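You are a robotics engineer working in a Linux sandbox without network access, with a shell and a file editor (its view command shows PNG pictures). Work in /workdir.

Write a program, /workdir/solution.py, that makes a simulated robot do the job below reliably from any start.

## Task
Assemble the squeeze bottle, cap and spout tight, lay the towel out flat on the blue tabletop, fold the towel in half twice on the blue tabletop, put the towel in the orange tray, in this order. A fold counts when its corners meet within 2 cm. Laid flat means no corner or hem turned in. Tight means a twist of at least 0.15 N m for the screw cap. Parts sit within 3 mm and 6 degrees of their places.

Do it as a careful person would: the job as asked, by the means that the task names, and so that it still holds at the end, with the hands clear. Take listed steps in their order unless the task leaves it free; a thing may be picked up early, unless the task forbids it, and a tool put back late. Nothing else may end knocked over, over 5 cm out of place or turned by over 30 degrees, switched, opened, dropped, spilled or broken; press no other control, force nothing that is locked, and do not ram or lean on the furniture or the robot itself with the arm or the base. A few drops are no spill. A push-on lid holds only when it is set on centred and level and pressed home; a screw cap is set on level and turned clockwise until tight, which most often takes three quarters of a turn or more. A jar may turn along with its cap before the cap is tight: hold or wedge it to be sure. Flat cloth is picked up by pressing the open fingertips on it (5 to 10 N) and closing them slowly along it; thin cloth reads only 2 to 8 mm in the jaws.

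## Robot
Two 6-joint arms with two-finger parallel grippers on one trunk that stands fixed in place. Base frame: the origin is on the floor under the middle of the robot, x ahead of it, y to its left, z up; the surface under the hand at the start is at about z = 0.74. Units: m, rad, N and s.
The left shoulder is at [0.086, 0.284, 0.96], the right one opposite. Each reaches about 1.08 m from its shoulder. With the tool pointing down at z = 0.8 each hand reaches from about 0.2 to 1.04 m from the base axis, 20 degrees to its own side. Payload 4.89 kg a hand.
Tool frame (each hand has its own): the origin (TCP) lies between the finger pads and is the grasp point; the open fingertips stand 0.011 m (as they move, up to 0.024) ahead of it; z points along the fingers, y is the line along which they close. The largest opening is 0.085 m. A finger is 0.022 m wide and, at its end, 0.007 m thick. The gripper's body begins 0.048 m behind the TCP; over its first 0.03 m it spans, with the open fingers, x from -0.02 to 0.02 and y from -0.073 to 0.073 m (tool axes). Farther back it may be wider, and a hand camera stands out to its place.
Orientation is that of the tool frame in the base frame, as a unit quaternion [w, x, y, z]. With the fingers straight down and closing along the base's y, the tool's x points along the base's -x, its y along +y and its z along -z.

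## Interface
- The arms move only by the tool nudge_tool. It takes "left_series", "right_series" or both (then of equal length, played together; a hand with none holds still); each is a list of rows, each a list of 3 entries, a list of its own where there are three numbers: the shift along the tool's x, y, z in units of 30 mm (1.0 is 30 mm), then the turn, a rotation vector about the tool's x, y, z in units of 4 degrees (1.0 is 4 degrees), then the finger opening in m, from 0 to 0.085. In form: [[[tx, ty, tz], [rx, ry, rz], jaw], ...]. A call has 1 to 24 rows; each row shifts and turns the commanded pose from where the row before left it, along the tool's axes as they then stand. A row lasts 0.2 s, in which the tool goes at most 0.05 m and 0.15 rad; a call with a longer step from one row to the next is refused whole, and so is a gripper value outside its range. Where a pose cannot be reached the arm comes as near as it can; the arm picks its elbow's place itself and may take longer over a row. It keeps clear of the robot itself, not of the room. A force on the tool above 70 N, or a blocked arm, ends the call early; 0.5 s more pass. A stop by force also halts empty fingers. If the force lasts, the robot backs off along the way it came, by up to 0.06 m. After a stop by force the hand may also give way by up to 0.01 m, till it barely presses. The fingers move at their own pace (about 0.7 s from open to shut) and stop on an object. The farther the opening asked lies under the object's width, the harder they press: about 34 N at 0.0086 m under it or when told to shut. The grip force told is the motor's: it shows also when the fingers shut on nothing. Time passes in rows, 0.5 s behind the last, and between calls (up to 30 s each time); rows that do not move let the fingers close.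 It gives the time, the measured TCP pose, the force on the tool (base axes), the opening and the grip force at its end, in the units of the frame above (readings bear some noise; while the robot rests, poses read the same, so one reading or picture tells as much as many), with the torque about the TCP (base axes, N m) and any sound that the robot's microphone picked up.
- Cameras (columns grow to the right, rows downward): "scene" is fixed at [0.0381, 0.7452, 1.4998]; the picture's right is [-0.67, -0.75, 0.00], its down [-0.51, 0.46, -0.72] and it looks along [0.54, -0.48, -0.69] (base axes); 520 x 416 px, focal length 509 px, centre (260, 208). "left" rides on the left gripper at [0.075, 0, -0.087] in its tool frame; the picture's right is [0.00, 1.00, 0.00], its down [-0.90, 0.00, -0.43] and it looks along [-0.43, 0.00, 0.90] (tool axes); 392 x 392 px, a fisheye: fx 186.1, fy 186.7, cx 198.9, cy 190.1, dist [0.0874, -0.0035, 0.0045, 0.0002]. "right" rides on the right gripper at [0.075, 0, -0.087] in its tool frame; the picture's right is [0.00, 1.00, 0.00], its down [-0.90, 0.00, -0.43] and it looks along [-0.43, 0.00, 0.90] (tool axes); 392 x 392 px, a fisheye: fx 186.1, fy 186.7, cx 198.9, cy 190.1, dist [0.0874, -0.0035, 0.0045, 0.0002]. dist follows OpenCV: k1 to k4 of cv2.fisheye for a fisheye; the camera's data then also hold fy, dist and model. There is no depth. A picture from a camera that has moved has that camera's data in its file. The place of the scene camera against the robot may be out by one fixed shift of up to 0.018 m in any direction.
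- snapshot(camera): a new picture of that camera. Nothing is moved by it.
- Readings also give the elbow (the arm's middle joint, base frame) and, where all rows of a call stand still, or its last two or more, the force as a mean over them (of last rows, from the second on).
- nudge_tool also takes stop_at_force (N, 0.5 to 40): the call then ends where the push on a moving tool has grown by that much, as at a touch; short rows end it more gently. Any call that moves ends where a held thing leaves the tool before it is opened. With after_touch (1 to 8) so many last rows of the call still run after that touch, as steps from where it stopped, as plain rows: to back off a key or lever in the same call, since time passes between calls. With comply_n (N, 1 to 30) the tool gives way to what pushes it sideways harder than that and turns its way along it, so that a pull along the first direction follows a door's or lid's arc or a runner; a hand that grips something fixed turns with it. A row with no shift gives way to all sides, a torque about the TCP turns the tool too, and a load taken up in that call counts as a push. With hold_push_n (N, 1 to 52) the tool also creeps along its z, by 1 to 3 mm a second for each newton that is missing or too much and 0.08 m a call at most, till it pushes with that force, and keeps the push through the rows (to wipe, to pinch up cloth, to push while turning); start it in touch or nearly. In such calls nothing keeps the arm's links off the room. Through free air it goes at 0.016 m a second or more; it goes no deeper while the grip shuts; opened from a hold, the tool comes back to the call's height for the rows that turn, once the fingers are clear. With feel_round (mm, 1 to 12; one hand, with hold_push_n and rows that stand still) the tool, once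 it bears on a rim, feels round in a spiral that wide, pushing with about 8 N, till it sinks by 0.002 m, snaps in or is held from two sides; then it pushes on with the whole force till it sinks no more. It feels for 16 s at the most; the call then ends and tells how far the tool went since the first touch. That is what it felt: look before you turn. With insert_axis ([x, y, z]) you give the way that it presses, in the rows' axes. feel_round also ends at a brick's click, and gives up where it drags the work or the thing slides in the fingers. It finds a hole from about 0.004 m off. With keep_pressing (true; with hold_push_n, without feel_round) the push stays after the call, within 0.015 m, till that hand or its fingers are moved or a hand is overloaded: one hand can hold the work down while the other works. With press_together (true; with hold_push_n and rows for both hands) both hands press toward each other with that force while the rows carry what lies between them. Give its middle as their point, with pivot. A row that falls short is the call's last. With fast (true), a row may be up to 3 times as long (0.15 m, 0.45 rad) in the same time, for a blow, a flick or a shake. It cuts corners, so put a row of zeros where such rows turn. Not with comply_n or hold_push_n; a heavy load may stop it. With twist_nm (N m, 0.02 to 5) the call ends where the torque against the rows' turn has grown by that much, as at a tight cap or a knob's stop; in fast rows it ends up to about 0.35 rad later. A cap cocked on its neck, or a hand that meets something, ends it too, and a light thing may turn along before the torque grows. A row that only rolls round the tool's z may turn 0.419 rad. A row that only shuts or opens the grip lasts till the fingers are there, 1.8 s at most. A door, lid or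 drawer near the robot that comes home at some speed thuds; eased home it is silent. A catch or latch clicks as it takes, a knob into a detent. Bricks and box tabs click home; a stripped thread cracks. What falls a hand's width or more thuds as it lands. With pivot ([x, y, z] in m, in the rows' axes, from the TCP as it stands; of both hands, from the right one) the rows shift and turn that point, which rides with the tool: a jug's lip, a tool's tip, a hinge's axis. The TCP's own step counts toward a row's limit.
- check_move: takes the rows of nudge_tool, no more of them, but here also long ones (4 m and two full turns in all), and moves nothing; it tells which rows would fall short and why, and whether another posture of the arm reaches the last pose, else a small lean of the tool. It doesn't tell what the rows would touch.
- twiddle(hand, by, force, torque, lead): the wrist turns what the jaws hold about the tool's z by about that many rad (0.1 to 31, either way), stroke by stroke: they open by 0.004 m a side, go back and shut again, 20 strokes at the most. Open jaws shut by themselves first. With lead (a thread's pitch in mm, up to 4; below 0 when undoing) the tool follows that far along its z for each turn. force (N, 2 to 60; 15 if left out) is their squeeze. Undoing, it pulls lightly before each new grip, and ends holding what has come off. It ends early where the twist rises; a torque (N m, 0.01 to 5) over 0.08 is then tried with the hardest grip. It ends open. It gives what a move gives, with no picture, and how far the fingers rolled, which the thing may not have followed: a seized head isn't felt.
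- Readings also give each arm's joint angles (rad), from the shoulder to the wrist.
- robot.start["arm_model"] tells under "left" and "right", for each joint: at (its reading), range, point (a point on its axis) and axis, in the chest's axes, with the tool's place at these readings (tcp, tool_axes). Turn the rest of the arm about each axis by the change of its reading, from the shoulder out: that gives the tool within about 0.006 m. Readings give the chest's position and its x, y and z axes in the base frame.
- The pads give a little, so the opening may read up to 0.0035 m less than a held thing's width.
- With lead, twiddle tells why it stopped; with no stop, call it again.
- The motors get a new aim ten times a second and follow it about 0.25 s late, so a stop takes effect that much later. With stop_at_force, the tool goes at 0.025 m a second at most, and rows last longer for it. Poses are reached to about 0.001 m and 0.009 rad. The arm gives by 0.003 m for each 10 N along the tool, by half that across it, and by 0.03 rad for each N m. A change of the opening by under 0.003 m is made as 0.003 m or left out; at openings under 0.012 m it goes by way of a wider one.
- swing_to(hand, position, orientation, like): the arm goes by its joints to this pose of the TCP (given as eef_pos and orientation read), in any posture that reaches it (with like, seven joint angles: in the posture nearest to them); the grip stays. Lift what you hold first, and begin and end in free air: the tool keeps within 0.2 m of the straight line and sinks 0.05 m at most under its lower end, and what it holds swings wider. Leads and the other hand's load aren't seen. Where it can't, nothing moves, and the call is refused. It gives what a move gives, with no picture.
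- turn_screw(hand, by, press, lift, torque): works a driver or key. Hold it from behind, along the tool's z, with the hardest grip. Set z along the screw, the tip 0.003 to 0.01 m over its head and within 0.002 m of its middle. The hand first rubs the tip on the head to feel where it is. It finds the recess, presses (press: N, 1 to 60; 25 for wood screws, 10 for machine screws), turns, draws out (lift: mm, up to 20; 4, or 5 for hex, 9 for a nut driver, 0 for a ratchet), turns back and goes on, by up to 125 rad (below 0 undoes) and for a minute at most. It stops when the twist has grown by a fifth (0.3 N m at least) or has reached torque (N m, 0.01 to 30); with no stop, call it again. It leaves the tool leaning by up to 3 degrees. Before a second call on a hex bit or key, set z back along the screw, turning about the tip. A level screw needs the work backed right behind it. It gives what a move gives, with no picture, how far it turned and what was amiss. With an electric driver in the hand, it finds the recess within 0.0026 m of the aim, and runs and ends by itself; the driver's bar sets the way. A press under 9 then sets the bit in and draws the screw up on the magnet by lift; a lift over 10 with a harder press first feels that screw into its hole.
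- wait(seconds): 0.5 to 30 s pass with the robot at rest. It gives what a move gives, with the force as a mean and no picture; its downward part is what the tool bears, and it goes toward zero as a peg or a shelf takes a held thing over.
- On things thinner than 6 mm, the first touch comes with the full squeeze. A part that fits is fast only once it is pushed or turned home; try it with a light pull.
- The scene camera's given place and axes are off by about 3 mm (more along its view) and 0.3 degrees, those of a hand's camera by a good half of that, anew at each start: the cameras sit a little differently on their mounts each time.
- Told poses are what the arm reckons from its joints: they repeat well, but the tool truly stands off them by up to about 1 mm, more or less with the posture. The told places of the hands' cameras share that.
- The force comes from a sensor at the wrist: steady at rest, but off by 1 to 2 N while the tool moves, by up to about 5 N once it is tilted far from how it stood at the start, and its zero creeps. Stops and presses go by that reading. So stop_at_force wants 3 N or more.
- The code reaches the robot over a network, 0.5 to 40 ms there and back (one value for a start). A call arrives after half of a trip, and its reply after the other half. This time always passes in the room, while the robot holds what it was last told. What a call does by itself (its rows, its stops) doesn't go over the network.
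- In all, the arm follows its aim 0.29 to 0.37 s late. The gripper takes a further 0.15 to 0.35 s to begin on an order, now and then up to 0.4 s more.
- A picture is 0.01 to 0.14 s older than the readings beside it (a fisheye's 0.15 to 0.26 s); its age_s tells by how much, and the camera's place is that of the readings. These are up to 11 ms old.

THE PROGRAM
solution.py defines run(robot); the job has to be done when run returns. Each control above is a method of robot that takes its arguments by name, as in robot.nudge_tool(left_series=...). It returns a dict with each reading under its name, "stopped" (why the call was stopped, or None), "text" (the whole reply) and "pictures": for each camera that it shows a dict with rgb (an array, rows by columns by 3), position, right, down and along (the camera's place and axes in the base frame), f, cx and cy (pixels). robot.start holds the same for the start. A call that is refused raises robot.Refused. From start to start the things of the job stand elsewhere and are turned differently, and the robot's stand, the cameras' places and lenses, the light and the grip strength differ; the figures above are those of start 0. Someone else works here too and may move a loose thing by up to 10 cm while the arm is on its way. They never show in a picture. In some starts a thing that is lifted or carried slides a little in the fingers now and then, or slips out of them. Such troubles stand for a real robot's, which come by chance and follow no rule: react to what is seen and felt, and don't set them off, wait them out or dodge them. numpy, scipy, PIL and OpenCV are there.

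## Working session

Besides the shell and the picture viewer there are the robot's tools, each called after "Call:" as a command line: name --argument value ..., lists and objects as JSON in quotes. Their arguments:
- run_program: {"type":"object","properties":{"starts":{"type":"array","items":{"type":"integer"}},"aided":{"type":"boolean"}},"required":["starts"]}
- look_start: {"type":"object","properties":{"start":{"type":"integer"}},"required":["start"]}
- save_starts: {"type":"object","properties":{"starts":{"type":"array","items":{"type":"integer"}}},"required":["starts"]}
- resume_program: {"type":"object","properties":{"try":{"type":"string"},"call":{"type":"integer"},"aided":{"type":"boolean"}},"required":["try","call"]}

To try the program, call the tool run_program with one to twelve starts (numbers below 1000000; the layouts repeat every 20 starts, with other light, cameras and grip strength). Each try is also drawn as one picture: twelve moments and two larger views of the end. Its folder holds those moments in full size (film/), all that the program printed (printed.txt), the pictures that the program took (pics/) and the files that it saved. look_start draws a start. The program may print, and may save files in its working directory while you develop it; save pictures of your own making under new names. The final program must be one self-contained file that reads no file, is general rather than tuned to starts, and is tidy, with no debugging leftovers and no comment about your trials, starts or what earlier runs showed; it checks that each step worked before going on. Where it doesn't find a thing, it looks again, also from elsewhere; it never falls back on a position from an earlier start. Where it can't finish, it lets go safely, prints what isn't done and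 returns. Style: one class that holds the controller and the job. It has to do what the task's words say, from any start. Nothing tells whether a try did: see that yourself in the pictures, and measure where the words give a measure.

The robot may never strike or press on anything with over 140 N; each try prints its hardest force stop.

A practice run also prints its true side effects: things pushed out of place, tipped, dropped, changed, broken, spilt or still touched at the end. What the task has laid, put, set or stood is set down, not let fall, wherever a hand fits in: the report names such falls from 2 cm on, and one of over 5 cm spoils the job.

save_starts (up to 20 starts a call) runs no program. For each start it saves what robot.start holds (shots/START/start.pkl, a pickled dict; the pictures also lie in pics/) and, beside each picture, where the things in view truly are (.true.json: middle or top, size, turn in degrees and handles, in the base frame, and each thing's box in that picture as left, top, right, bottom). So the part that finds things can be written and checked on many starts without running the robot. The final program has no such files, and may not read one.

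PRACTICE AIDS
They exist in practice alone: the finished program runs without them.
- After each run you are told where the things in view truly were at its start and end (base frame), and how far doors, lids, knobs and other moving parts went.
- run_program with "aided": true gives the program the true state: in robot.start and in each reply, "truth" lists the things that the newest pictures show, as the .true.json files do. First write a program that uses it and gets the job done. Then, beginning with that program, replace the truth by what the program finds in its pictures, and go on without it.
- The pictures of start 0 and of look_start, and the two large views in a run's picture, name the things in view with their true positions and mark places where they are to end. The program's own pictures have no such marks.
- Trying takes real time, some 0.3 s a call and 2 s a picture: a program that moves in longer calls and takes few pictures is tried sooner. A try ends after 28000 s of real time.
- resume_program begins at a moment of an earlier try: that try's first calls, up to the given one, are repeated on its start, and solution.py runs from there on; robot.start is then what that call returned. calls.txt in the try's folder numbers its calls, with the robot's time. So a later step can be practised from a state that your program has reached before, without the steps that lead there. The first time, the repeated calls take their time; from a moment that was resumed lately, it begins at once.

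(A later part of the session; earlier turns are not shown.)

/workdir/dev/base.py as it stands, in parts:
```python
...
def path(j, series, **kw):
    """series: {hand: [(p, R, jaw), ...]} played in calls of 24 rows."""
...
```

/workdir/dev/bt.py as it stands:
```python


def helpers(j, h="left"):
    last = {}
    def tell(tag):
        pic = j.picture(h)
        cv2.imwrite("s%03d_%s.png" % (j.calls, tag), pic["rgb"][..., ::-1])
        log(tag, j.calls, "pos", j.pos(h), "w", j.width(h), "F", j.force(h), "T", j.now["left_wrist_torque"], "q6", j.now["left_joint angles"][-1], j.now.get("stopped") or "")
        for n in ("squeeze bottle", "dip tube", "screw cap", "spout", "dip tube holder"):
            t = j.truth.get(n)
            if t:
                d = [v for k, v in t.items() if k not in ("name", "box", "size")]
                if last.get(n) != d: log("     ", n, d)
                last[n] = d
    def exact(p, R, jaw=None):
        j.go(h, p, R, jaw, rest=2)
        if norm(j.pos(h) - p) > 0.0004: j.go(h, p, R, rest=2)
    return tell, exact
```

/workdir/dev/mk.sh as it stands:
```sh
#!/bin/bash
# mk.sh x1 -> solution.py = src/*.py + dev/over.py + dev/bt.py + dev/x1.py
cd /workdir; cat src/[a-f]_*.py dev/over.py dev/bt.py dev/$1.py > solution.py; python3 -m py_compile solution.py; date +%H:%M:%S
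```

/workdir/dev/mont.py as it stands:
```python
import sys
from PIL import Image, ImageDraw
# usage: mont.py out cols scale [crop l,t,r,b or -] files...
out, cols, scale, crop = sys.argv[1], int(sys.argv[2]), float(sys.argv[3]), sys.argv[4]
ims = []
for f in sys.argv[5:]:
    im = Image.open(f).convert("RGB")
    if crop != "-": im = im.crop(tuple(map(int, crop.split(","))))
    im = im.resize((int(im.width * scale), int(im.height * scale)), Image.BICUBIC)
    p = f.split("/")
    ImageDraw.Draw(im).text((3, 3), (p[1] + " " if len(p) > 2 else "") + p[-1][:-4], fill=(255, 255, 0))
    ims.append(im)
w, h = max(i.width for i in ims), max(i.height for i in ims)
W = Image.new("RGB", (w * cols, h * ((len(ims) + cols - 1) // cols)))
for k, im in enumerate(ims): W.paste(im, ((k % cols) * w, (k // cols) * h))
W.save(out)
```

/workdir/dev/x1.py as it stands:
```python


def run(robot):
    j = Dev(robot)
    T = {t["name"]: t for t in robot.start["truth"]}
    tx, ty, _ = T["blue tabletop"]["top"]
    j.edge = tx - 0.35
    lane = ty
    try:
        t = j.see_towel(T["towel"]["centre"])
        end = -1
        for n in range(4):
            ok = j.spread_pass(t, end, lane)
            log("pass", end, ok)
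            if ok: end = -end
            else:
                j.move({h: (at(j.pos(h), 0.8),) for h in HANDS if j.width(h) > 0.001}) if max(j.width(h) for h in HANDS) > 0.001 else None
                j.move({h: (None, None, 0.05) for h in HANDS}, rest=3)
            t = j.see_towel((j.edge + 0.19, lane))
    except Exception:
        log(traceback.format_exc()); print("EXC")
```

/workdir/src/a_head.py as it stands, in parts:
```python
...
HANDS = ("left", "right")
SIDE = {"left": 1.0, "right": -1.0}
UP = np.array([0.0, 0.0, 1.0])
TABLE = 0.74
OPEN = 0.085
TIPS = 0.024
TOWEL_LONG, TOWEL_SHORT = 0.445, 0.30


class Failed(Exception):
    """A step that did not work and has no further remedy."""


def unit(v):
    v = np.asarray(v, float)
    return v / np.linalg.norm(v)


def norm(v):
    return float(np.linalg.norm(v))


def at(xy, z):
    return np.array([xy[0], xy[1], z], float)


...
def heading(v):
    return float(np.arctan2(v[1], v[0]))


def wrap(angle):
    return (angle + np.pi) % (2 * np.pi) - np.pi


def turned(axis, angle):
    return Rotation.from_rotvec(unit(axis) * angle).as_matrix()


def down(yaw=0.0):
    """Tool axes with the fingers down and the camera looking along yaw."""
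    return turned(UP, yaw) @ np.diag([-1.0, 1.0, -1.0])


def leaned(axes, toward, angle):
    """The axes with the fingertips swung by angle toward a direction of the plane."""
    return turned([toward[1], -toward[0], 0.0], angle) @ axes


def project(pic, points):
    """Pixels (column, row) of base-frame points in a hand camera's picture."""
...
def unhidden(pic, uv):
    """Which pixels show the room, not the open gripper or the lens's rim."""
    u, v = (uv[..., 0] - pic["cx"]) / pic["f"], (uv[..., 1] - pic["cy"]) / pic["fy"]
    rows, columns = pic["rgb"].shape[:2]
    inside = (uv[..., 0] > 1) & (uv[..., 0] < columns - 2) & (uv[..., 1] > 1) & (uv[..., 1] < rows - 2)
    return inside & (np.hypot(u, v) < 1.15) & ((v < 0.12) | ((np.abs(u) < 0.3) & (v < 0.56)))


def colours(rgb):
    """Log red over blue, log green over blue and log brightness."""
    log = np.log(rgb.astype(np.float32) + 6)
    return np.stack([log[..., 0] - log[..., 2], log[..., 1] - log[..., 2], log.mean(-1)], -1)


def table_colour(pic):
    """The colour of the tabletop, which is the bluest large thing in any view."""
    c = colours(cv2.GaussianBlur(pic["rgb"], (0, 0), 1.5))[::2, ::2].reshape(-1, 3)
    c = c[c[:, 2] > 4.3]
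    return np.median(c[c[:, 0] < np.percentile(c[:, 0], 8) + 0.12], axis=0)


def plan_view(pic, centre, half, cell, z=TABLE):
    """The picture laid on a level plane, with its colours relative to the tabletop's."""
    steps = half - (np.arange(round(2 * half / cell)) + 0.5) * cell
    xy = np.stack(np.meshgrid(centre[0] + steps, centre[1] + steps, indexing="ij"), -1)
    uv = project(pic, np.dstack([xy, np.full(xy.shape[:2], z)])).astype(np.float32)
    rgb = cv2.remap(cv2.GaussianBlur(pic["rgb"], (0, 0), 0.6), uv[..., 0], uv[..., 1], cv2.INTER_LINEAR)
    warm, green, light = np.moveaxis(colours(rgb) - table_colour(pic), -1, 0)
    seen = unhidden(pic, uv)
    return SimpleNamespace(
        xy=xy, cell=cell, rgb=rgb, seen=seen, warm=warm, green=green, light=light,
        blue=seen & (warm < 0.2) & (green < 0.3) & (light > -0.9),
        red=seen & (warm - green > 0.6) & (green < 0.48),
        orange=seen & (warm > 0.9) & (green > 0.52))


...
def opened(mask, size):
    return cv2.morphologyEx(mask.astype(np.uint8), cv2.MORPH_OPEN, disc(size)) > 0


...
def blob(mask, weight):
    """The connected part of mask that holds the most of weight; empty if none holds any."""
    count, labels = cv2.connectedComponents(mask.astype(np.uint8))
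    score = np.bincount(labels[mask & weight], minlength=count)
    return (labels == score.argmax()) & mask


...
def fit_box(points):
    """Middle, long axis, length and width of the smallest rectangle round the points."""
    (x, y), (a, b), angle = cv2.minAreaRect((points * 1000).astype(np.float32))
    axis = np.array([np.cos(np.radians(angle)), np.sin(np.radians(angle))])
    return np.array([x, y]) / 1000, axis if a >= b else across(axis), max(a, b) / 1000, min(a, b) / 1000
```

```bash
cd /workdir; cut -c1-230 runs/016_start8/log.txt; python3 dev/mont.py tmp/m.png 5 2.2 120,110,280,270 $(ls runs/016_start8/s*.png | sed -n '3,12p')
```

```text
begin 1 pos [0.4798, 0.3798, 0.8906] w 0.0485 F [0.3, -0.8, 0.5] T [0.11, 0.05, 0.01] q6 -0.234 the twist at the wrist rose to the torque asked for
      squeeze bottle [[0.48, 0.38, 0.804], -170.0, 0, [0.74, 0.869]]
      dip tube [[0.48, 0.38, 0.81], -85.0, 0, [0.75, 0.87]]
      screw cap [[0.48, 0.38, 0.867], 47.0, 0, [0.855, 0.88]]
      spout [[0.856, 0.299, 0.806], -82.0, 0, [0.781, 0.831]]
      dip tube holder [[0.856, 0.33, 0.765], -82.0, 0, [0.74, 0.79]]
look 4 pos [0.7005, 0.3289, 1.0013] w 0.0305 F [-0.8, -0.8, 0.2] T [0.08, -0.11, -0.01] q6 -1.068 
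      squeeze bottle [[0.48, 0.379, 0.804], -170.0, 0, [0.74, 0.869]]
overspout 6 pos [0.8545, 0.308, 0.9091] w 0.0305 F [0.6, 0.2, 0.5] T [-0.02, 0.09, -0.01] q6 -1.457 
      squeeze bottle [[0.48, 0.38, 0.804], -170.0, 0, [0.74, 0.868]]
overspout 8 pos [0.8548, 0.3073, 0.8607] w 0.0305 F [-0.3, -1.2, 0.7] T [0.18, -0.02, 0.02] q6 -1.461 
atspout 10 pos [0.8552, 0.3074, 0.8193] w 0.0305 F [0.3, -0.2, 0.2] T [0.04, 0.04, 0.02] q6 -1.461 
grip 12 pos [0.8552, 0.3074, 0.8193] w 0.0127 F [0.0, -0.3, 0.0] T [0.05, 0.0, 0.01] q6 -1.461 
      spout [[0.856, 0.299, 0.806], -83.0, 1, [0.781, 0.832]]
up 15 pos [0.8547, 0.3081, 0.961] w 0.0127 F [0.4, -0.6, -0.2] T [0.1, 0.06, -0.01] q6 -1.463 
      spout [[0.856, 0.3, 0.948], -83.0, 1, [0.923, 0.973]]
over 17 pos [0.4795, 0.3789, 0.9597] w 0.0127 F [0.0, -0.7, 0.4] T [0.11, 0.02, -0.01] q6 -0.223 
      squeeze bottle [[0.48, 0.38, 0.804], -170.0, 0, [0.74, 0.869]]
      spout [[0.488, 0.379, 0.947], -1.0, 1, [0.922, 0.973]]
near 20 pos [0.4803, 0.3801, 0.9238] w 0.0127 F [0.2, -0.1, -0.2] T [0.03, 0.05, 0.02] q6 -0.225 
      squeeze bottle [[0.48, 0.38, 0.804], -170.0, 0, [0.74, 0.868]]
      spout [[0.489, 0.38, 0.911], -1.0, 1, [0.886, 0.936]]
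touch 22 pos [0.4807, 0.3801, 0.9178] w 0.0127 F [0.1, -0.2, 0.2] T [0.04, 0.02, 0.0] q6 -0.225 stopped in row 5 (left hand): the force on the tool changed by as much as was asked; the commanded pose now lies on the row's line, as
      spout [[0.489, 0.38, 0.905], -1.0, 1, [0.879, 0.931]]
["left joints allow a turn about the tool's z of: [2.793, -3.142]"]
push6 24 pos [0.4806, 0.3801, 0.9149] w 0.0127 F [-0.6, -0.1, 4.3] T [0.09, -0.03, 0.01] q6 -0.225 
      screw cap [[0.48, 0.38, 0.867], 47.0, 0, [0.854, 0.879]]
      spout [[0.489, 0.38, 0.902], -1.0, 1, [0.876, 0.928]]
["left joints allow a turn about the tool's z of: [2.793, -3.142]"]
push12 26 pos [0.4806, 0.38, 0.9121] w 0.0127 F [-1.1, -0.7, 11.4] T [0.12, 0.12, 0.01] q6 -0.225 
      spout [[0.489, 0.38, 0.899], -1.0, 1, [0.873, 0.925]]
["left joints allow a turn about the tool's z of: [2.793, -3.142]", 'heard: snap']
push20 28 pos [0.4809, 0.3798, 0.9072] w 0.0127 F [-2.2, -0.4, 19.8] T [0.09, 0.13, 0.03] q6 -0.223 
      dip tube [[0.48, 0.38, 0.809], -85.0, 0, [0.749, 0.87]]
      screw cap [[0.481, 0.38, 0.867], 47.0, 0, [0.854, 0.879]]
      spout [[0.49, 0.38, 0.895], -1.0, 1, [0.869, 0.921]]
["left joints allow a turn about the tool's z of: [2.793, -3.142]"]
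push30 30 pos [0.4811, 0.3794, 0.9032] w 0.0127 F [-2.6, 0.4, 29.9] T [-0.07, 0.29, 0.01] q6 -0.232 
      dip tube [[0.48, 0.38, 0.81], -85.0, 0, [0.749, 0.87]]
      screw cap [[0.481, 0.38, 0.867], 46.0, 0, [0.854, 0.879]]
      spout [[0.489, 0.379, 0.895], -2.0, 1, [0.869, 0.92]]
  MOVE SHORT at call 31 None {'left': ([0.481, 0.379, 0.915], [0.4804, 0.3795, 0.9043])}
pull 32 pos [0.4804, 0.3795, 0.9043] w 0.0127 F [0.7, 0.0, -0.8] T [-0.01, -0.02, 0.01] q6 -0.232 
      squeeze bottle [[0.48, 0.38, 0.804], -170.0, 0, [0.74, 0.869]]
      dip tube [[0.48, 0.38, 0.81], -85.0, 0, [0.75, 0.87]]
      screw cap [[0.48, 0.38, 0.867], 46.0, 0, [0.855, 0.88]]
      spout [[0.489, 0.379, 0.896], -2.0, 1, [0.87, 0.922]]
pull 34 pos [0.4805, 0.3795, 0.9066] w 0.0127 F [0.1, -1.1, -4.8] T [0.06, -0.04, 0.0] q6 -0.232 
      squeeze bottle [[0.48, 0.38, 0.807], -170.0, 0, [0.742, 0.871]]
      dip tube [[0.48, 0.38, 0.813], -85.0, 0, [0.753, 0.873]]
      screw cap [[0.48, 0.38, 0.87], 46.0, 0, [0.857, 0.882]]
      spout [[0.489, 0.379, 0.898], -2.0, 1, [0.873, 0.924]]
```

View /workdir/tmp/m.png

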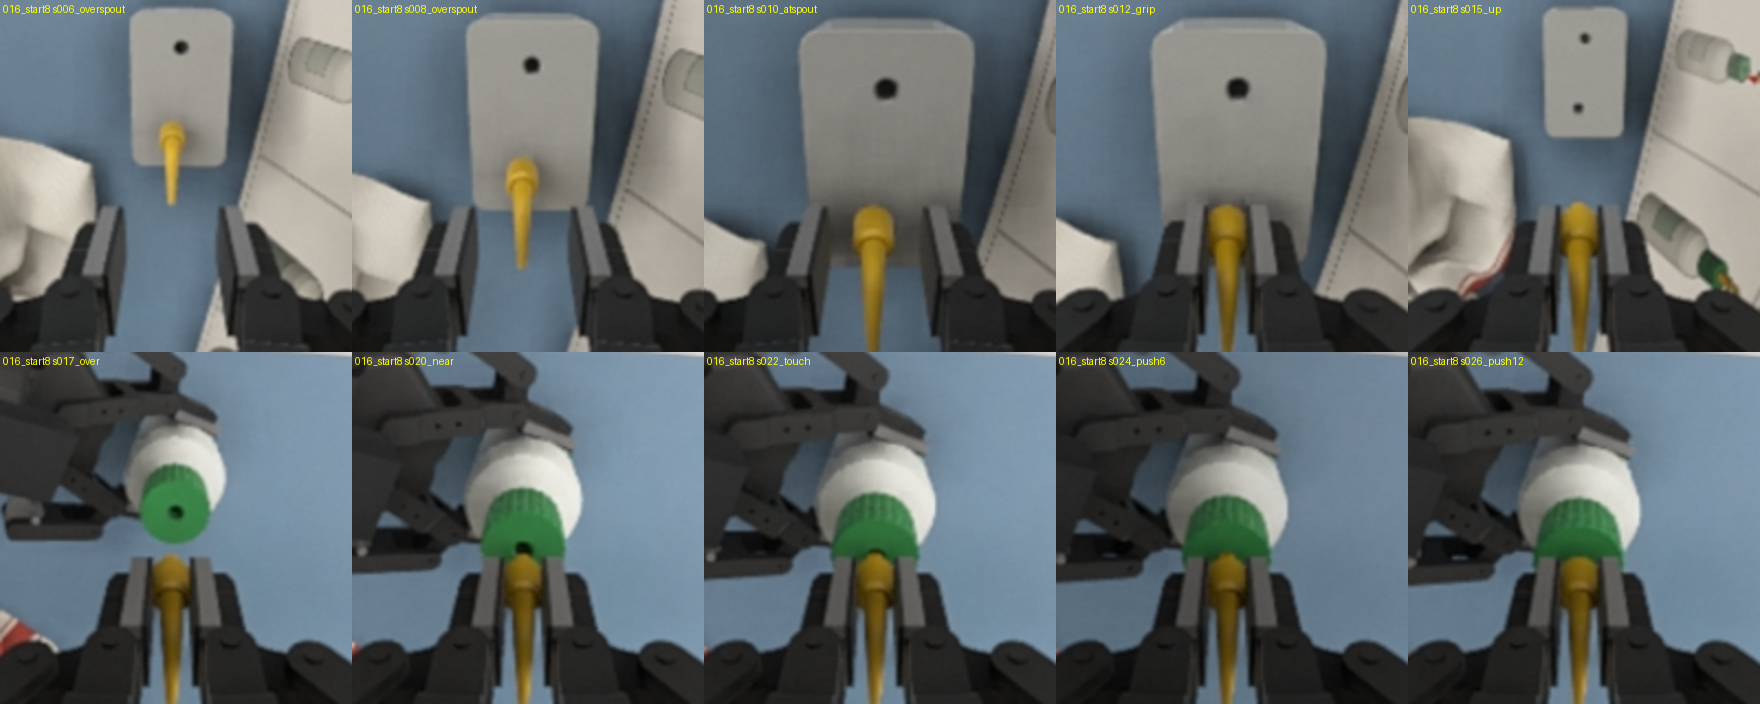

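```bash
cd /workdir
cat > dev/data.py <<'EOF'
import pickle, glob, sys, numpy as np, cv2
sys.path.insert(0, '/workdir')
def lib():
    ns = {}
    exec(''.join(open(f).read() for f in sorted(glob.glob('/workdir/src/[a-f]_*.py'))), ns)
    return ns
def old(s, name):
    p = pickle.load(open('/workdir/runs/%s_start%d/%s.pkl' % ('004' if s < 10 else '005', s, name), 'rb'))
    t = p['truth']
    return p['pic'], (t if isinstance(t, dict) else {x['name']: x for x in t})
EOF
python3 - <<'EOF'
import sys; sys.path.insert(0,'/workdir/dev')
from data import *
globals().update(lib())
for s in range(0,20,2):
    out=[]
    for name,key,z,r0,r1 in (('screw_cap','screw cap',.765,.006,.013),('screw_cap','screw cap',.765,0,.002),('spout','spout',.80,0,.003),('dip_tube','dip tube',.866,.005,.009),('dip_tube','dip tube',.866,0,.002),('squeeze_bottle','squeeze bottle',.868,0,.007),('squeeze_bottle','squeeze bottle',.868,.0102,.012)):
        pic,T=old(s,name); c=np.array(T[key]['centre'][:2])
        if key=='spout': y=np.radians(T[key]['yaw']); c=c-.0085*np.array([np.cos(y),np.sin(y)])
        v=plan_view(pic,c,.02,.0005,z); r=np.linalg.norm(v.xy-c,axis=-1); m=(r>=r0)&(r<=r1)
        out.append('%5.2f %5.2f %5.2f'%tuple(np.median(a[m]) for a in (v.warm,v.green,v.light)))
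    print(s,' | '.join(out))
print(old(0,'survey')[0]['position'],old(0,'towel')[0]['position'],old(0,'towel_near')[0]['position'],old(0,'spout')[0]['position'], type(old(0,'spout')[0]['position']))
EOF
```

```text
0  0.11  0.67 -0.41 | -0.01  1.04 -1.65 |  1.82  1.42 -0.33 |  0.36  0.17  0.31 |  0.38  0.18 -0.33 |  0.37  0.18 -0.59 |  0.35  0.17  0.27
2  0.11  0.66 -0.43 | -0.11  0.81 -1.44 |  1.71  1.31 -0.14 |  0.36  0.17  0.39 |  0.37  0.18  0.11 |  0.37  0.19 -0.56 |  0.36  0.16  0.30
4  0.12  0.67 -0.44 | -0.09  0.87 -1.56 |  1.62  1.23 -0.11 |  0.37  0.17  0.33 |  0.37  0.18  0.29 |  0.39  0.20 -0.64 |  0.36  0.17  0.27
6  0.11  0.67 -0.45 | -0.07  0.78 -1.44 |  1.58  1.20 -0.13 |  0.35  0.17  0.34 |  0.35  0.16  0.04 |  0.36  0.18 -0.55 |  0.34  0.16  0.29
8  0.12  0.65 -0.37 |  0.10  0.64 -0.80 |  1.72  1.34 -0.16 |  0.37  0.18  0.36 |  0.36  0.17  0.36 |  0.37  0.18 -0.42 |  0.34  0.16 -0.16
10  0.12  0.68 -0.51 |  0.04  0.92 -1.62 |  1.83  1.42 -0.18 |  0.37  0.18  0.37 |  0.37  0.18  0.07 |  0.39  0.20 -0.54 |  0.35  0.17  0.05
12  0.12  0.67 -0.43 | -0.00  0.76 -1.21 |  1.74  1.34 -0.17 |  0.38  0.18  0.41 |  0.38  0.19  0.06 |  0.38  0.20 -0.49 |  0.36  0.18  0.10
14  0.13  0.67 -0.48 | -0.00  0.80 -1.52 |  1.74  1.33 -0.15 |  0.37  0.18  0.40 |  0.38  0.18 -0.10 |  0.38  0.19 -0.66 |  0.37  0.17  0.22
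16  0.13  0.67 -0.43 | -0.02  0.76 -1.35 |  1.71  1.32 -0.13 |  0.37  0.18  0.41 |  0.38  0.18  0.05 |  0.38  0.19 -0.59 |  0.36  0.16  0.18
18  0.11  0.68 -0.43 |  0.04  0.88 -1.52 |  1.75  1.35 -0.18 |  0.37  0.17  0.29 |  0.37  0.18 -0.10 |  0.38  0.20 -0.59 |  0.36  0.17  0.15
[0.5452 0.3796 1.0869] [0.6494 0.0916 1.0174] [0.524  0.0918 0.9568] [0.6837 0.3853 0.9931] <class 'numpy.ndarray'>
```

```bash
cd /workdir; mkdir -p dev/old; cp src/*.py dev/old/; git init -q . 2>/dev/null; printf 'runs\nshots\ntmp\npics\nstart0\n__pycache__\n' > .gitignore; mv src/d_towel.py src/e_towel.py
python3 - <<'EOF'
import re
s=open('src/a_head.py').read()
s=s.replace('''TOWEL_LONG, TOWEL_SHORT = 0.445, 0.30


class Failed(Exception):
    """A step that did not work and has no further remedy."""
''','''TRAVEL = TABLE + 0.23
ARM_BASE = {"left": np.array([0.06, 0.42]), "right": np.array([0.06, -0.42])}
TOWEL_LONG, TOWEL_SHORT = 0.435, 0.305

# Heights of the bottle's parts where they stand and where they belong.
NECK, SEATED_TUBE, TIGHT_CAP = TABLE + 0.128, TABLE + 0.130, TABLE + 0.140
LOOSE_TUBE, LOOSE_CAP, COLLAR = TABLE + 0.126, TABLE + 0.025, TABLE + 0.062

# Round marks: the radii of a dark middle and of the lighter band round it.
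MOUTH = (0.006, 0.009, 0.010, 0.012)
BORE = (0.0, 0.002, 0.004, 0.009)
CAP_HOLE = (0.0, 0.003, 0.005, 0.009)
''')
s=s.replace('''    return inside & (np.hypot(u, v) < 1.15) & ((v < 0.12) | ((np.abs(u) < 0.3) & (v < 0.56)))''',
'''    return inside & (np.hypot(u, v) < 1.15) & ((v < 0.12) | (pic["open"] & (np.abs(u) < 0.3) & (v < 0.56)))''')
s=s.replace('''        orange=seen & (warm > 0.9) & (green > 0.52))''','''        orange=seen & (warm > 0.9) & (green > 0.52),
        yellow=seen & (warm > 0.95) & (green > 0.72 * warm),
        cap=seen & (green - warm > 0.3))


def sample(view, image, points):
    """The values of an image of a plan view at points of the plane."""
    index = np.round((view.xy[0, 0] - points) / view.cell).astype(int).clip(0, len(image) - 1)
    return image[index[..., 0], index[..., 1]]


def band_kernel(cell, inner, outer, sector=None):
    """A filter that averages over a ring, or over one eighth of it."""
    steps = np.arange(-round(outer / cell), round(outer / cell) + 1) * cell
    x, y = np.meshgrid(steps, steps, indexing="ij")
    kernel = (np.hypot(x, y) >= inner) & (np.hypot(x, y) <= outer)
    if sector is not None and inner > 0:
        kernel &= np.abs(wrap(np.arctan2(y, x) - sector * np.pi / 4)) <= np.pi / 8
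    return (kernel / kernel.sum()).astype(np.float32)


def band_mean(view, image, inner, outer, sector=None):
    return cv2.filter2D(image.astype(np.float32), -1, band_kernel(view.cell, inner, outer, sector))


def peaks(view, score, least, apart=0.03):
    """The places where a score is highest, best first."""
    score, found = score.copy(), []
    while score.max() > least and len(found) < 3:
        found.append(view.xy.reshape(-1, 2)[score.argmax()])
        score[np.linalg.norm(view.xy - found[-1], axis=-1) < apart] = least
    return found


def find_mark(pic, guess, z, radii, reach):
    """The middle of a round mark at height z within reach of a guess, or None."""
    view = plan_view(pic, guess, reach + 0.015, 0.0004, z)
    contrast = np.sort([band_mean(view, view.light, *radii[2:], k) - band_mean(view, view.light, *radii[:2], k)
                        for k in range(8)], axis=0)
    if radii is CAP_HOLE:
        coloured = band_mean(view, view.cap, 0.004, 0.014) > 0.6
    else:
        coloured = band_mean(view, view.seen & (np.abs(view.warm - 0.36) < 0.14), 0.0, 0.0105) > 0.9
    score = np.minimum(contrast, 2 * np.median(contrast, axis=0)).mean(0)
    score[~coloured | (contrast[1] < 0.08) | (np.linalg.norm(view.xy - guess, axis=-1) > reach)] = 0
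    if score.max() < 0.18:
        return None
    near = np.linalg.norm(view.xy - view.xy.reshape(-1, 2)[score.argmax()], axis=-1) < 0.003
    return np.average(view.xy[near], axis=0, weights=(score[near] - 0.7 * score.max()).clip(0))


def find_spout(pic, guess, reach):
    """The middle of the spout's collar and the heading of its nozzle, seen from straight above, or None."""
    view = plan_view(pic, guess, reach + 0.03, 0.0004, COLLAR)
    stout = band_mean(view, view.yellow, 0.0, 0.0065) * (band_mean(view, view.cap, 0.0, 0.02) < 0.02)
    stout[np.linalg.norm(view.xy - guess, axis=-1) > reach] = 0
    if stout.max() < 0.7:
        return None
    spout = blob(view.yellow, stout == stout.max())
    stem = view.xy[spout & (stout > 0.9 * stout.max())].mean(0)
    nozzle = view.xy[spout & (np.linalg.norm(view.xy - stem, axis=-1) > 0.009)]
    if len(nozzle) < 30:
        return None
    along = unit(nozzle.mean(0) - stem)
    back = np.percentile((view.xy[spout] - stem) @ along, 0.7)
    return stem + (back + 0.006) * along, heading(along)


def bottle_likeness(pic, places):
    """How well the picture fits a bottle that stands at each of the places, and where it can tell."""
    rows, columns = pic["rgb"].shape[:2]
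    warm = (colours(cv2.GaussianBlur(pic["rgb"], (0, 0), 0.6)) - table_colour(pic))[..., 0]
    white, blue = np.abs(warm - 0.36) < 0.14, warm < 0.2
    ray = places - pic["position"][:2]
    side = ray[..., ::-1] * [-1, 1] / (np.linalg.norm(ray, axis=-1, keepdims=True) + 1e-9)

    def share(mask, spots):
        uv = np.array([project(pic, np.dstack([places + offset * side, np.full(places.shape[:2], TABLE + z)]))
                       for offset, z in spots])
        hit = mask[uv[..., 1].round().astype(int).clip(0, rows - 1), uv[..., 0].round().astype(int).clip(0, columns - 1)]
        return hit.mean(0), unhidden(pic, uv).all(0)

    inside, seen = share(white, [(s * 0.022, z) for s in (-1, 0, 1) for z in (0.003, 0.03, 0.09)] + [(0, 0.11), (0, 0.127)])
    beside, _ = share(blue, [(s * 0.037, z) for s in (-1, 1) for z in (0.003, 0.03, 0.06, 0.09)])
    return inside ** 3 * (0.3 + 0.7 * beside), seen''')
open('src/a_head.py','w').write(s)
EOF
cat > src/b_motion.py <<'EOF'
class Job:
    """The controller of both arms and the steps of the job."""

    def __init__(self, robot):
        self.robot = robot
        self.now = robot.start
        self.jaw = {h: OPEN if self.width(h) > 0.08 else 0.0 for h in HANDS}
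        self.mount = {h: np.zeros(3) for h in HANDS}
        self.map = None
        self.edge = None
        self.places = {}

    # ---- readings and motion ----

    def call(self, name, **arguments):
        reply = getattr(self.robot, name)(**arguments)
        if "left_eef_pos" in reply:
            self.now = reply
        return reply

    def pos(self, hand):
        return np.array(self.now[hand + "_eef_pos"], float)

    def axes(self, hand):
        return Rotation.from_quat(np.roll(self.now[hand + "_orientation"], -1)).as_matrix()

    def width(self, hand):
        return self.now[hand + "_grip_width"]

    def force(self, hand):
        return np.array(self.now[hand + "_force"], float)

    def picture(self, hand):
        pic = dict(self.call("snapshot", camera=hand)["pictures"][hand], open=self.width(hand) > 0.08)
        pic["position"] = pic["position"] + self.axes(hand) @ self.mount[hand]
        return pic

    def rows(self, hand, poses):
        """The rows that lead from the hand's present pose through (position, axes, jaw) poses."""
        p, r = self.pos(hand), self.axes(hand)
        rows = []
        for q, s, jaw in poses:
            turn = Rotation.from_matrix(r.T @ s).as_rotvec() / np.radians(4)
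            rows.append([(r.T @ (q - p) / 0.03).tolist(), turn.tolist(), float(jaw)])
            p, r = q, s
        return rows

    def sampled(self, stations, step, turn):
        """Stations ({hand: (position, axes, jaw)}, any of them None to keep it) cut into rows' worth of poses."""
        last = {h: (self.pos(h), self.axes(h), self.jaw[h]) for h in HANDS if any(h in s for s in stations)}
        poses = []
        for station in stations:
            goal = {h: tuple(old if new is None else np.asarray(new, float)
                             for old, new in zip(last[h], (*station.get(h, ()), None, None, None))) for h in last}
            spin = {h: [Rotation.from_matrix(pose[h][1] @ down().T).as_rotvec() for pose in (last, goal)] for h in last}
            length = max(max(norm(goal[h][0] - last[h][0]) / step, norm(spin[h][1] - spin[h][0]) / turn) for h in last)
            count = max(1, int(np.ceil(length - 1e-6)))
            for t in np.arange(1, count + 1) / count:
                poses.append({h: ((1 - t) * last[h][0] + t * goal[h][0],
                                  Rotation.from_rotvec((1 - t) * spin[h][0] + t * spin[h][1]).as_matrix() @ down(),
                                  goal[h][2]) for h in last})
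            last = goal
        return poses

    def play(self, series, **options):
        """Run {hand: rows}. True if a touch or twist that was asked for ended it; any other stop is an error."""
        stopped = self.call("nudge_tool", **{h + "_series": rows for h, rows in series.items()}, **options)["stopped"]
        self.jaw.update({h: rows[-1][2] for h, rows in series.items()})
        if stopped and "asked" not in stopped:
            raise RuntimeError(stopped)
        return bool(stopped)

    def miss(self, station):
        return max(max(norm(self.pos(h) - p), 0.05 * Rotation.from_matrix(self.axes(h).T @ r).magnitude())
                   for h, (p, r, _) in station.items())

    def move(self, *stations, step=0.04, turn=0.115, rest=0, within=0.005, **options):
        """Go through the stations in straight lines. True if a touch that was asked for ended it."""
        poses = self.sampled(stations, step, turn)
        poses += poses[-1:] * rest
        for first in range(0, len(poses), 24):
            part = poses[first:first + 24]
            if self.play({h: self.rows(h, [p[h] for p in part]) for h in part[0]}, **options):
                return True
            if self.miss(part[-1]) > within:
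                self.call("wait", seconds=0.5)
            if self.miss(part[-1]) > 0.03:
                raise RuntimeError("a pose is out of reach")
        if self.miss(poses[-1]) > within:
            mend = self.sampled(poses[-1:] * 2, step, turn)[:24]
            if self.play({h: self.rows(h, [p[h] for p in mend]) for h in mend[0]}, **options):
                return True
            if self.miss(poses[-1]) > 0.012:
                raise RuntimeError("a pose is out of reach")
        return False

    def go(self, hand, position=None, axes=None, jaw=None, **options):
        return self.move({hand: (position, axes, jaw)}, **options)

    def shift(self, hand, by, **options):
        return self.go(hand, self.pos(hand) + by, **options)

    def stand(self, hand, jaws, **options):
        """Rows that only set the fingers."""
        return self.play({hand: [[[0, 0, 0], [0, 0, 0], float(w)] for w in jaws]}, **options)

    def lower(self, hand, z, force=4, step=0.003):
        """Go straight down to z at most. True if the hand met something."""
        return self.go(hand, at(self.pos(hand), z), step=step, stop_at_force=force)

    def can_reach(self, hand, *poses):
        """Whether the arm gets through the (position, axes) poses in straight lines."""
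        rows = self.rows(hand, [(np.asarray(p, float), r, self.jaw[hand]) for p, r in poses])
        return "fall short" not in self.call("check_move", **{hand + "_series": rows})["text"]

    def rise(self, height, hands=HANDS):
        low = {h: (at(self.pos(h), height),) for h in hands if self.pos(h)[2] < height - 0.005}
        if low:
            self.move(low, step=0.03)

    def travel(self, hand, position, axes, jaw=None, height=TRAVEL, **options):
        """Go up, across and down to a pose."""
        level = max(height, position[2])
        self.move({hand: (at(self.pos(hand), max(level, min(self.pos(hand)[2], level + 0.08))),)},
                  {hand: (at(position, level), axes, jaw)}, {hand: (position,)}, rest=1, **options)

    def parked(self, hand):
        return np.array([0.40, SIDE[hand] * 0.52, TABLE + 0.30]), down(), OPEN

EOF
cat > src/c_survey.py <<'EOF'
    # ---- the table as a whole ----

    def survey(self, hands=HANDS):
        """Look over the table from high up: its bare top, its front edge, the tray and where the parts may be."""
        self.rise(TABLE + 0.30, hands)
        pics = []
        for x, y in ((0.52, 0.44), (0.76, 0.54), (0.72, 0.22)):
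            self.move({h: (np.array([x, SIDE[h] * y, TABLE + 0.35]), down()) for h in hands}, rest=1)
            pics += [self.picture(h) for h in hands]
        if "right" in hands:
            self.go("right", *self.parked("right"))
        views = [plan_view(pic, (0.7, 0.0), 0.85, 0.0025) for pic in pics]
        view = views[0]
        bare = opened(np.any([v.blue for v in views], axis=0), 3)
        bare = blob(bare, bare)
        x, y = view.xy[..., 0], view.xy[..., 1]
        edge = float(np.median(np.where(bare, x, 9.0).min(0)[bare.any(0)]))
        top = (x > edge + 0.008) & (y > y[bare].min() + 0.015) & (y < y[bare].max() - 0.015)
        view.things = opened(top & ~bare, 3)
        self.map, self.edge = view, edge
        if "right" in hands:
            self.places["tray"] = self.find_tray(pics)
        around = band_mean(view, bare, 0.025, 0.055)
        self.leads = {"cap": peaks(view, self.agreed(pics, LOOSE_CAP, "cap", 0.014) * (0.15 + around), 0.1),
                      "spout": peaks(view, self.agreed(pics, COLLAR, "yellow", 0.007) * around, 0.03)}
        coarse = SimpleNamespace(xy=view.xy[::2, ::2])
        likeness, seen = np.array([bottle_likeness(pic, coarse.xy) for pic in pics]).swapaxes(0, 1)
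        score = (likeness * seen).sum(0) / (seen.sum(0) + 0.5) * (band_mean(view, view.things, 0.0, 0.02)[::2, ::2] > 0.8)
        self.leads["bottle"] = peaks(coarse, score, 0.15)

    def agreed(self, pics, z, colour, radius):
        """The share of a colour round each place at height z, as the pictures that show the place agree on it."""
        views = [plan_view(pic, (0.7, 0.0), 0.85, 0.0025, z) for pic in pics]
        shares = np.array([band_mean(v, getattr(v, colour), 0.0, radius) for v in views])
        return (shares ** 0.5).sum(0) ** 2 / (np.sum([v.seen for v in views], axis=0) + 0.5) ** 2

    def find_tray(self, pics):
        """The middle of the tray and the direction of its long side."""
        views = [plan_view(pic, (0.7, 0.0), 0.85, 0.0025, TABLE + 0.035) for pic in pics]
        votes = np.sum([v.orange for v in views], axis=0)
        against = np.sum([v.blue for v in views], axis=0)
        mask = opened((votes > 0) & (against == 0), 5)
        mask = blob(mask, mask)
        middle, axis, length, width = fit_box(views[0].xy[mask]) if mask.any() else (None, None, 0, 0)
        if width < 0.18:
            raise RuntimeError("the tray is not in sight")
        return SimpleNamespace(middle=middle, axis=axis * np.sign(axis[0]), length=length, width=width)

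    def lane(self):
        """The y of the strip beside the tray where the towel is worked on."""
        tray = self.places["tray"]
        rim = tray.middle[1] + (abs(tray.axis[0]) * tray.width + abs(tray.axis[1]) * tray.length) / 2
        return rim + TOWEL_LONG / 2 + 0.022

    def room(self, *ignored):
        """The distance of each place from the nearest thing, leaving out what lies in the (middle, radius) discs."""
        free = ~self.map.things
        for middle, radius in ignored:
            free |= np.linalg.norm(self.map.xy - middle, axis=-1) < radius
        return cv2.distanceTransform(free.astype(np.uint8), cv2.DIST_L2, 5) * self.map.cell

    def mark(self, middle, radius, taken):
        self.map.things[np.linalg.norm(self.map.xy - middle, axis=-1) < radius] = taken

    def roomy_axes(self, spot, radius):
        """Downward axes that keep the fingers and the camera clear of whatever stands round a spot."""
        room = self.room((spot, radius))
        hand = np.array([[0, 0.035], [0, -0.035], [0, 0.06], [0, -0.06], [-0.05, 0], [-0.075, 0.015], [-0.075, -0.015], [-0.095, 0]])

        def cost(yaw):
            clear = sample(self.map, room, spot + hand @ turned(UP, yaw)[:2, :2].T)
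            return ((0.04 - clear).clip(0) ** 2).sum() + 2e-5 * abs(yaw)

        return down(min(np.radians(np.arange(-135, 136, 15)), key=cost))

EOF
cat > src/d_bottle.py <<'EOF'
    # ---- finding the bottle's parts ----

    def look_at(self, name, guess):
        """Look closely near a guess with the left hand. The part's place, or None if it isn't there."""
        hand = "left"
        if name == "spout":
            self.travel(hand, at(guess, TRAVEL - 0.03) - [0, 0.075, 0], down(-np.pi / 2))
            found = find_spout(self.picture(hand), guess, 0.05)
            if found is None:
                return None
            self.nozzle = found[1]
            return found[0]
        z, radii, height = {"bottle": (NECK, MOUTH, 0.09), "tube": (LOOSE_TUBE, BORE, 0.09), "cap": (LOOSE_CAP, CAP_HOLE, 0.17),
                            "seated tube": (SEATED_TUBE, BORE, 0.11), "tight cap": (TIGHT_CAP, CAP_HOLE, 0.10)}[name]
        self.travel(hand, at(guess, z + height) + [0.015, 0, 0], down())
        return find_mark(self.picture(hand), guess, z, radii, 0.03)

    def pinpoint(self, name, guess):
        """The part's place, looked at again until it lies where the camera was aimed."""
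        for _ in range(3):
            place = self.look_at(name, guess)
            if place is None or norm(place - guess) < 0.006:
                return place
            guess = place
        return place

    def locate(self, name, hands=HANDS):
        """Find a part where it was last seen, else look over the table again."""
        key = {"seated tube": "bottle", "tight cap": "bottle"}.get(name, name)
        for _ in range(3):
            if name == "tube":
                spout = self.locate("spout", hands)
                guesses = [spout - 0.046 * np.array([np.cos(self.nozzle), np.sin(self.nozzle)])]
            else:
                guesses = self.leads[key]
            for guess in guesses:
                place = self.pinpoint(name, guess)
                if place is not None:
                    self.leads[key] = [place]
                    return place
            self.survey(hands)
        raise RuntimeError(f"the {name} is not in sight")

    def calibrate(self, neck):
        """Find how the left camera truly sits, from views of the bottle's mouth with the wrist turned."""
        hand, lines, seen = "left", [], []
        for yaw, ahead in ((np.pi / 2, 0.0), (0.0, 0.075), (-np.pi / 2, 0.0)):
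            self.go(hand, at(neck, NECK + 0.09) - ahead * down(yaw)[:, 0], down(yaw), rest=2)
            pic = self.picture(hand)
            place = find_mark(pic, neck, NECK, MOUTH, 0.01)
            if place is None:
                return
            slope = (place - pic["position"][:2]) / (pic["position"][2] - NECK)
            lines.append(np.hstack([np.eye(2), -np.column_stack([np.eye(2), slope]) @ self.axes(hand)]))
            seen.append(place)
        solution = np.linalg.lstsq(np.vstack(lines), np.concatenate(seen), rcond=None)[0]
        if norm(solution[2:]) < 0.008:
            self.mount[hand] = self.mount[hand] + solution[2:]
            self.leads["bottle"] = [solution[:2]]

    # ---- the bottle ----

    def grasp(self, place, z, axes, size, squeeze=0.0):
        """Take a standing part of that size from above with the left hand, the TCP at height z."""
        hand = "left"
        self.travel(hand, at(place, z + 0.035), axes, size + 0.018, height=min(TRAVEL, self.pos(hand)[2]), within=0.0006)
        if self.lower(hand, z, step=0.005):
            raise RuntimeError("the fingers met something on the way down")
        self.go(hand, at(place, z), axes, within=0.0005)
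        self.stand(hand, [size + 0.006, squeeze, squeeze])
        self.expect_grip(size)

    def expect_grip(self, size):
        if abs(self.width("left") - size) > 0.003:
            raise RuntimeError("the part is not in the fingers")

    def release(self, size):
        self.stand("left", [size + 0.016] * 2)
        self.rise(TRAVEL, ["left"])

    def work_spot(self, bottle):
        """A place for the bottle near the front edge, off the towel's lane and with room for both hands."""
        room = self.room((bottle, 0.05))
        spots = np.array([(self.edge + x, self.lane() + y) for x in (0.06, 0.08, 0.10, 0.12) for y in np.arange(0.32, 0.52, 0.01)])

        def cost(spot):
            behind = spot - np.outer([0.08, 0.12, 0.16], unit(spot - ARM_BASE["right"]))
            return (30 * max(0.0, 0.11 - sample(self.map, room, spot)) + 3 * (0.04 - sample(self.map, room, behind)).clip(0).sum()
                    + 10 * max(0.0, norm(spot - ARM_BASE["right"]) - 1.04) + spot[1] + 0.5 * spot[0])

        return min(spots, key=cost)

    def place_bottle(self):
        hand = "left"
        bottle = self.locate("bottle")
        spot = self.work_spot(bottle)
        if norm(spot - bottle) > 0.02:
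            way = sample(self.map, self.room((bottle, 0.05)), np.linspace(bottle, spot, 60))
            grip = NECK + 0.01
            carry = grip + (0.012 if way.min() > 0.04 else 0.15)
            self.grasp(bottle, grip, self.roomy_axes(bottle, 0.05), 0.0246)
            self.move({hand: (at(bottle, carry),)}, {hand: (at(spot, carry),)}, {hand: (at(spot, grip + 0.012),)}, step=0.025, rest=1)
            self.lower(hand, grip - 0.006, force=3)
            self.release(0.0246)
            self.mark(bottle, 0.05, False)
            self.mark(spot, 0.035, True)
            self.leads["bottle"] = [spot]
            bottle = self.locate("bottle")
        self.calibrate(bottle)

    def fit_tube(self):
        hand = "left"
        tube = self.locate("tube")
        self.grasp(tube, LOOSE_TUBE + 0.019, down(), 0.0236, squeeze=0.018)
        neck = self.leads["bottle"][0]
        self.go(hand, at(tube, NECK + 0.165), step=0.015)
        self.go(hand, at(neck, NECK + 0.165) + [0.03, 0, 0], step=0.03, rest=2)
        seen = find_mark(self.picture(hand), neck, NECK, MOUTH, 0.03)
        if seen is None:
            raise RuntimeError("the bottle has moved")
        neck = neck if norm(seen - neck) < 0.0015 else seen
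        self.go(hand, at(neck, NECK + 0.15), down(), within=0.0005, rest=1)
        self.go(hand, at(neck, NECK + 0.045), step=0.005, stop_at_force=3)
        self.go(hand, at(neck, NECK + 0.04), down(), within=0.0005)
        self.lower(hand, NECK + 0.018, step=0.002)
        self.release(0.0236)
        self.locate("seated tube")

    def hold_axes(self, bottle):
        toward = unit(bottle - ARM_BASE["right"])
        return leaned(down(heading(toward)), toward, np.radians(60))

    def hold_bottle(self, bottle):
        """Steady the bottle from the side with the right hand."""
        axes = self.hold_axes(bottle)
        grip = at(bottle, TABLE + 0.06) - 0.008 * axes[:, 2]
        before = grip - 0.07 * at(unit(axes[:2, 2]), 0)
        self.move({"right": (before + 0.15 * UP, axes, OPEN)}, {"right": (before,)}, rest=1)
        if self.go("right", grip, step=0.005, stop_at_force=4):
            raise RuntimeError("the holding hand met something")
        self.stand("right", [0.07, 0.06, 0.05, 0.05])
        if self.width("right") < 0.051:
            raise RuntimeError("the bottle is not in the holding hand")

    def free_bottle(self):
        back = -0.07 * at(unit(self.axes("right")[:2, 2]), 0)
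        self.stand("right", [0.06, OPEN, OPEN])
        self.move({"right": (self.pos("right") + back,)}, {"right": (self.pos("right") + back + 0.15 * UP,)}, step=0.02)
        self.go("right", *self.parked("right"))

    def fit_cap(self):
        hand = "left"
        cap = self.locate("cap")
        self.grasp(cap, LOOSE_CAP + 0.008, self.roomy_axes(cap, 0.025), 0.0328)
        self.mark(cap, 0.025, False)
        self.hold_bottle(self.locate("seated tube"))
        neck = self.locate("seated tube", ["left"])
        self.go(hand, at(neck, NECK + 0.043), down(), within=0.0005, rest=1)
        self.lower(hand, NECK + 0.015, step=0.002)
        self.stand(hand, [0.0] * 4, hold_push_n=6)
        self.play({hand: [[[0, 0, 0], [0, 0, 2.0], 0.0]] * 8}, hold_push_n=6, twist_nm=0.3)
        reply = self.call("twiddle", hand=hand, by=20, force=15, torque=0.25, lead=3)
        self.release(0.034)

    def fit_spout(self):
        hand = "left"
        stem = self.locate("spout", ["left"])
        self.grasp(stem, COLLAR + 0.017, down(self.nozzle), 0.0127)
        self.shift(hand, 0.02 * UP, step=0.004)
        hole = self.locate("tight cap", ["left"])
        self.go(hand, at(hole, TIGHT_CAP + 0.044), down(), within=0.0004, rest=1)
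        self.lower(hand, TIGHT_CAP + 0.02, step=0.002)
        for push in (8, 16, 24):
            self.stand(hand, [0.0] * 6, hold_push_n=push)
        self.shift(hand, 0.008 * UP, step=0.002, within=1)
        self.release(0.0127)

EOF
cat > /tmp/t.py <<'EOF'
import sys; sys.path.insert(0,'/workdir/dev')
from data import *
globals().update(lib())
for s in range(20):
    out=[]
    for name,key,z,rad in (('screw_cap','screw cap',.765,CAP_HOLE),('dip_tube','dip tube',.866,BORE),('squeeze_bottle','squeeze bottle',.868,MOUTH)):
        pic,T=old(s,name); pic['open']=True; c=np.array(T[key]['centre'][:2])
        p=find_mark(pic,c+[.01,.01],z,rad,.03)
        out.append('   None    ' if p is None else '%5.1f %5.1f'%tuple((p-c)*1000))
    pic,T=old(s,'spout'); pic['open']=True; c=np.array(T['spout']['centre'][:2]); y=np.radians(T['spout']['yaw']); c=c-.0085*np.array([np.cos(y),np.sin(y)])
    p=find_spout(pic,c,.05)
    out.append('None' if p is None else '%5.1f %5.1f %5.0f'%(*((p[0]-c)*1000),np.degrees(p[1]-y)))
    print(s,' | '.join(out))
EOF
time python3 /tmp/t.py
```

```text
0  -0.8   0.6 |   0.9   0.2 |   0.2  -0.3 |  -0.8   1.0    36
1  -2.2   2.1 |  -0.4   1.2 |  -1.5   2.6 |  -0.5   1.9    42
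2   0.1  -0.8 |   0.2  -1.4 |   0.4  -1.4 |   0.3  -3.4    43
3  -1.3   0.3 |   0.9  -0.6 |   0.7   0.4 |   1.7  -1.4    26
4   0.4  -0.9 |   2.2  -1.7 |   1.3  -1.4 |   2.4  -3.8    32
5  -1.3   1.9 |  -0.6   0.9 |  -1.7   1.9 | None
6  -1.0  -1.4 |  -0.7  -1.4 |  -0.4  -1.6 |   0.5  -3.0    37
7  -2.7  -1.3 |  -1.6  -1.4 |  -2.9  -1.4 |  -2.6  -1.0    37
8  -2.6  -1.0 |  -9.1 -12.7 |  -3.5  -0.7 |  -1.8  -0.6    39
9  -0.0  -0.4 |   0.5   0.0 |  -0.2  -0.4 |   1.3  -2.6     6
10  -0.5   0.7 |  -1.3   0.1 |  -2.6  -0.1 |   0.4  -0.4    35
11  -0.4   0.4 |   0.1  -0.2 |  -0.8   1.0 |   0.2   0.1    36
12  -2.0  -0.4 |  -1.4  -0.2 |  -2.6  -0.9 |  -1.7  -0.3    34
13  -0.7   1.3 |  -0.9   1.9 |  -1.2   1.5 |   0.5   0.3    33
14  -0.4   1.4 |   0.5   0.7 |  -0.3   1.2 |   2.1  -0.3    35
15   0.2  -2.7 |  -1.1  -3.0 |  -1.6  -1.6 |   0.4  -4.5    34
16  -1.2  -0.5 |  -1.4  -0.4 |  -2.0  -0.5 |  -0.9  -1.3    41
17  -2.5  -1.5 |  -2.4  -1.7 |  -2.3  -1.5 |  -0.8  -1.6    39
18  -1.4   0.2 |  -1.4   0.3 |  -1.9   0.2 |  -1.2  -0.7    37
19   0.5   0.7 |   1.8  -0.2 |   0.8   0.6 |   1.3  -0.1    30
real	0m6.081s
user	0m5.869s
sys	0m0.381s
```

```bash
cd /workdir; cat > dev/over.py <<'EOF'


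import pickle, time, traceback
LOG = open("log.txt", "w")
NAMES = {"bottle": "squeeze bottle", "tube": "dip tube", "cap": "screw cap", "spout": "spout", "seated tube": "dip tube", "tight cap": "screw cap"}


def log(*a):
    print(*[np.round(x, 4).tolist() if isinstance(x, (np.ndarray, float)) else x for x in a], file=LOG, flush=True)


class Dev(Job):
    n = 0
    truth = {}
    calls = 0
    last = {}

    def call(self, name, **a):
        r = super().call(name, **a)
        self.calls += 1
        for t in r.get("truth") or []:
            self.truth[t["name"]] = t
        if name not in ("snapshot", "check_move"):
            extra = [l for l in r["text"].split("\n") if not l.startswith(("left_", "right_", "time", "chest", "left joints", "right joints", "truth", "stops so"))]
            print(self.calls, name, "t=%.1f" % r["time"], {k: v for k, v in a.items() if "series" not in k},
                  *["| %s %s F%s T%s w%.4f" % (h[0], r[h + "_eef_pos"], r[h + "_force"], r[h + "_wrist_torque"], r[h + "_grip_width"]) for h in HANDS if h + "_series" in a or a.get("hand") == h or name == "wait"],
                  extra, file=open("trace.txt", "a"))
            for l in extra:
                if l.startswith("heard"): log("  ", self.calls, l)
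        return r

    def picture(self, hand):
        pic = super().picture(hand)
        pickle.dump(dict(pic=pic, truth=dict(self.truth), hand=hand, pos=self.pos(hand), axes=self.axes(hand), edge=self.edge), open("p%03d.pkl" % self.calls, "wb"))
        for n in ("squeeze bottle", "dip tube", "screw cap", "spout", "dip tube holder"):
            t = self.truth.get(n)
            if t:
                c = np.array(t["centre"]); old = self.last.get(n)
                if old is not None and (norm(c - old[0]) > 0.0018 or abs(t["tilt"] - old[1]) > 1):
                    rel = self.axes("left").T @ (c - self.pos("left"))
                    log("     ", self.calls, n, c, "tilt", t["tilt"], *(("inhand", (rel * 1000).round(1)) if norm(rel) < 0.09 and self.width("left") < 0.04 else ()))
                    old = None
                if old is None: self.last[n] = (c, t["tilt"])
        return pic

    def locate(self, name, *a, **k):
        p = super().locate(name, *a, **k)
        t = self.truth.get(NAMES[name])
        if t:
            c = np.array(t["centre"][:2]); y = np.radians(t["yaw"])
            if name == "spout": c = c - 0.0085 * np.array([np.cos(y), np.sin(y)])
            log(" locate", self.calls, name, "err", ((p - c) * 1000).round(1), round(np.degrees(self.nozzle - y)) if name == "spout" else "")
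        return p

    def survey(self, *a, **k):
        super().survey(*a, **k)
        log(" survey", self.calls, "edge", self.edge, "tray", self.places["tray"].middle, {k: np.round(v, 3).tolist() for k, v in self.leads.items()})
        cv2.imwrite("things%03d.png" % self.calls, self.map.things.astype(np.uint8) * 255)

    def calibrate(self, *a):
        super().calibrate(*a)
        log(" mount", self.mount["left"] * 1000)

    def draw(self, view, name, pts=(), rim=None, text="", crop=None, corners=True):
        o = view.rgb[..., ::-1].copy()
        px = lambda p: (int((view.xy[0, 0, 1] - p[1]) / view.cell), int((view.xy[0, 0, 0] - p[0]) / view.cell))
        if rim is not None:
            for p in rim[::4]: o[px(p)[1], px(p)[0]] = (0, 255, 255)
        for p in pts: cv2.drawMarker(o, px(p), (255, 0, 0), cv2.MARKER_CROSS, 12, 1)
        if "towel" in self.truth and corners:
            for p in self.truth["towel"]["own_corners"]: cv2.circle(o, px(p), 4, (0, 200, 0), 1)
        if crop: o = o[crop[0]:-crop[0], crop[1]:-crop[1]].copy()
        cv2.putText(o, text, (130, 14), 0, 0.45, (0, 255, 255))
        cv2.imwrite(name + ".png", o)
EOF
cat > dev/x7.py <<'EOF'


def run(robot):
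    j = Dev(robot)
    try:
        j.survey()
        for step in (j.place_bottle, j.fit_tube, j.fit_cap, j.fit_spout, j.free_bottle):
            log(step.__name__, j.calls, j.now["time"])
            step()
        j.picture("left")
        log("END", [(n, j.truth[n]["centre"], j.truth[n]["tilt"]) for n in ("squeeze bottle", "screw cap", "spout")])
    except Exception:
        log(traceback.format_exc()[-400:]); j.picture("left")
EOF
dev/mk.sh x7
```

```text
05:43:31
```

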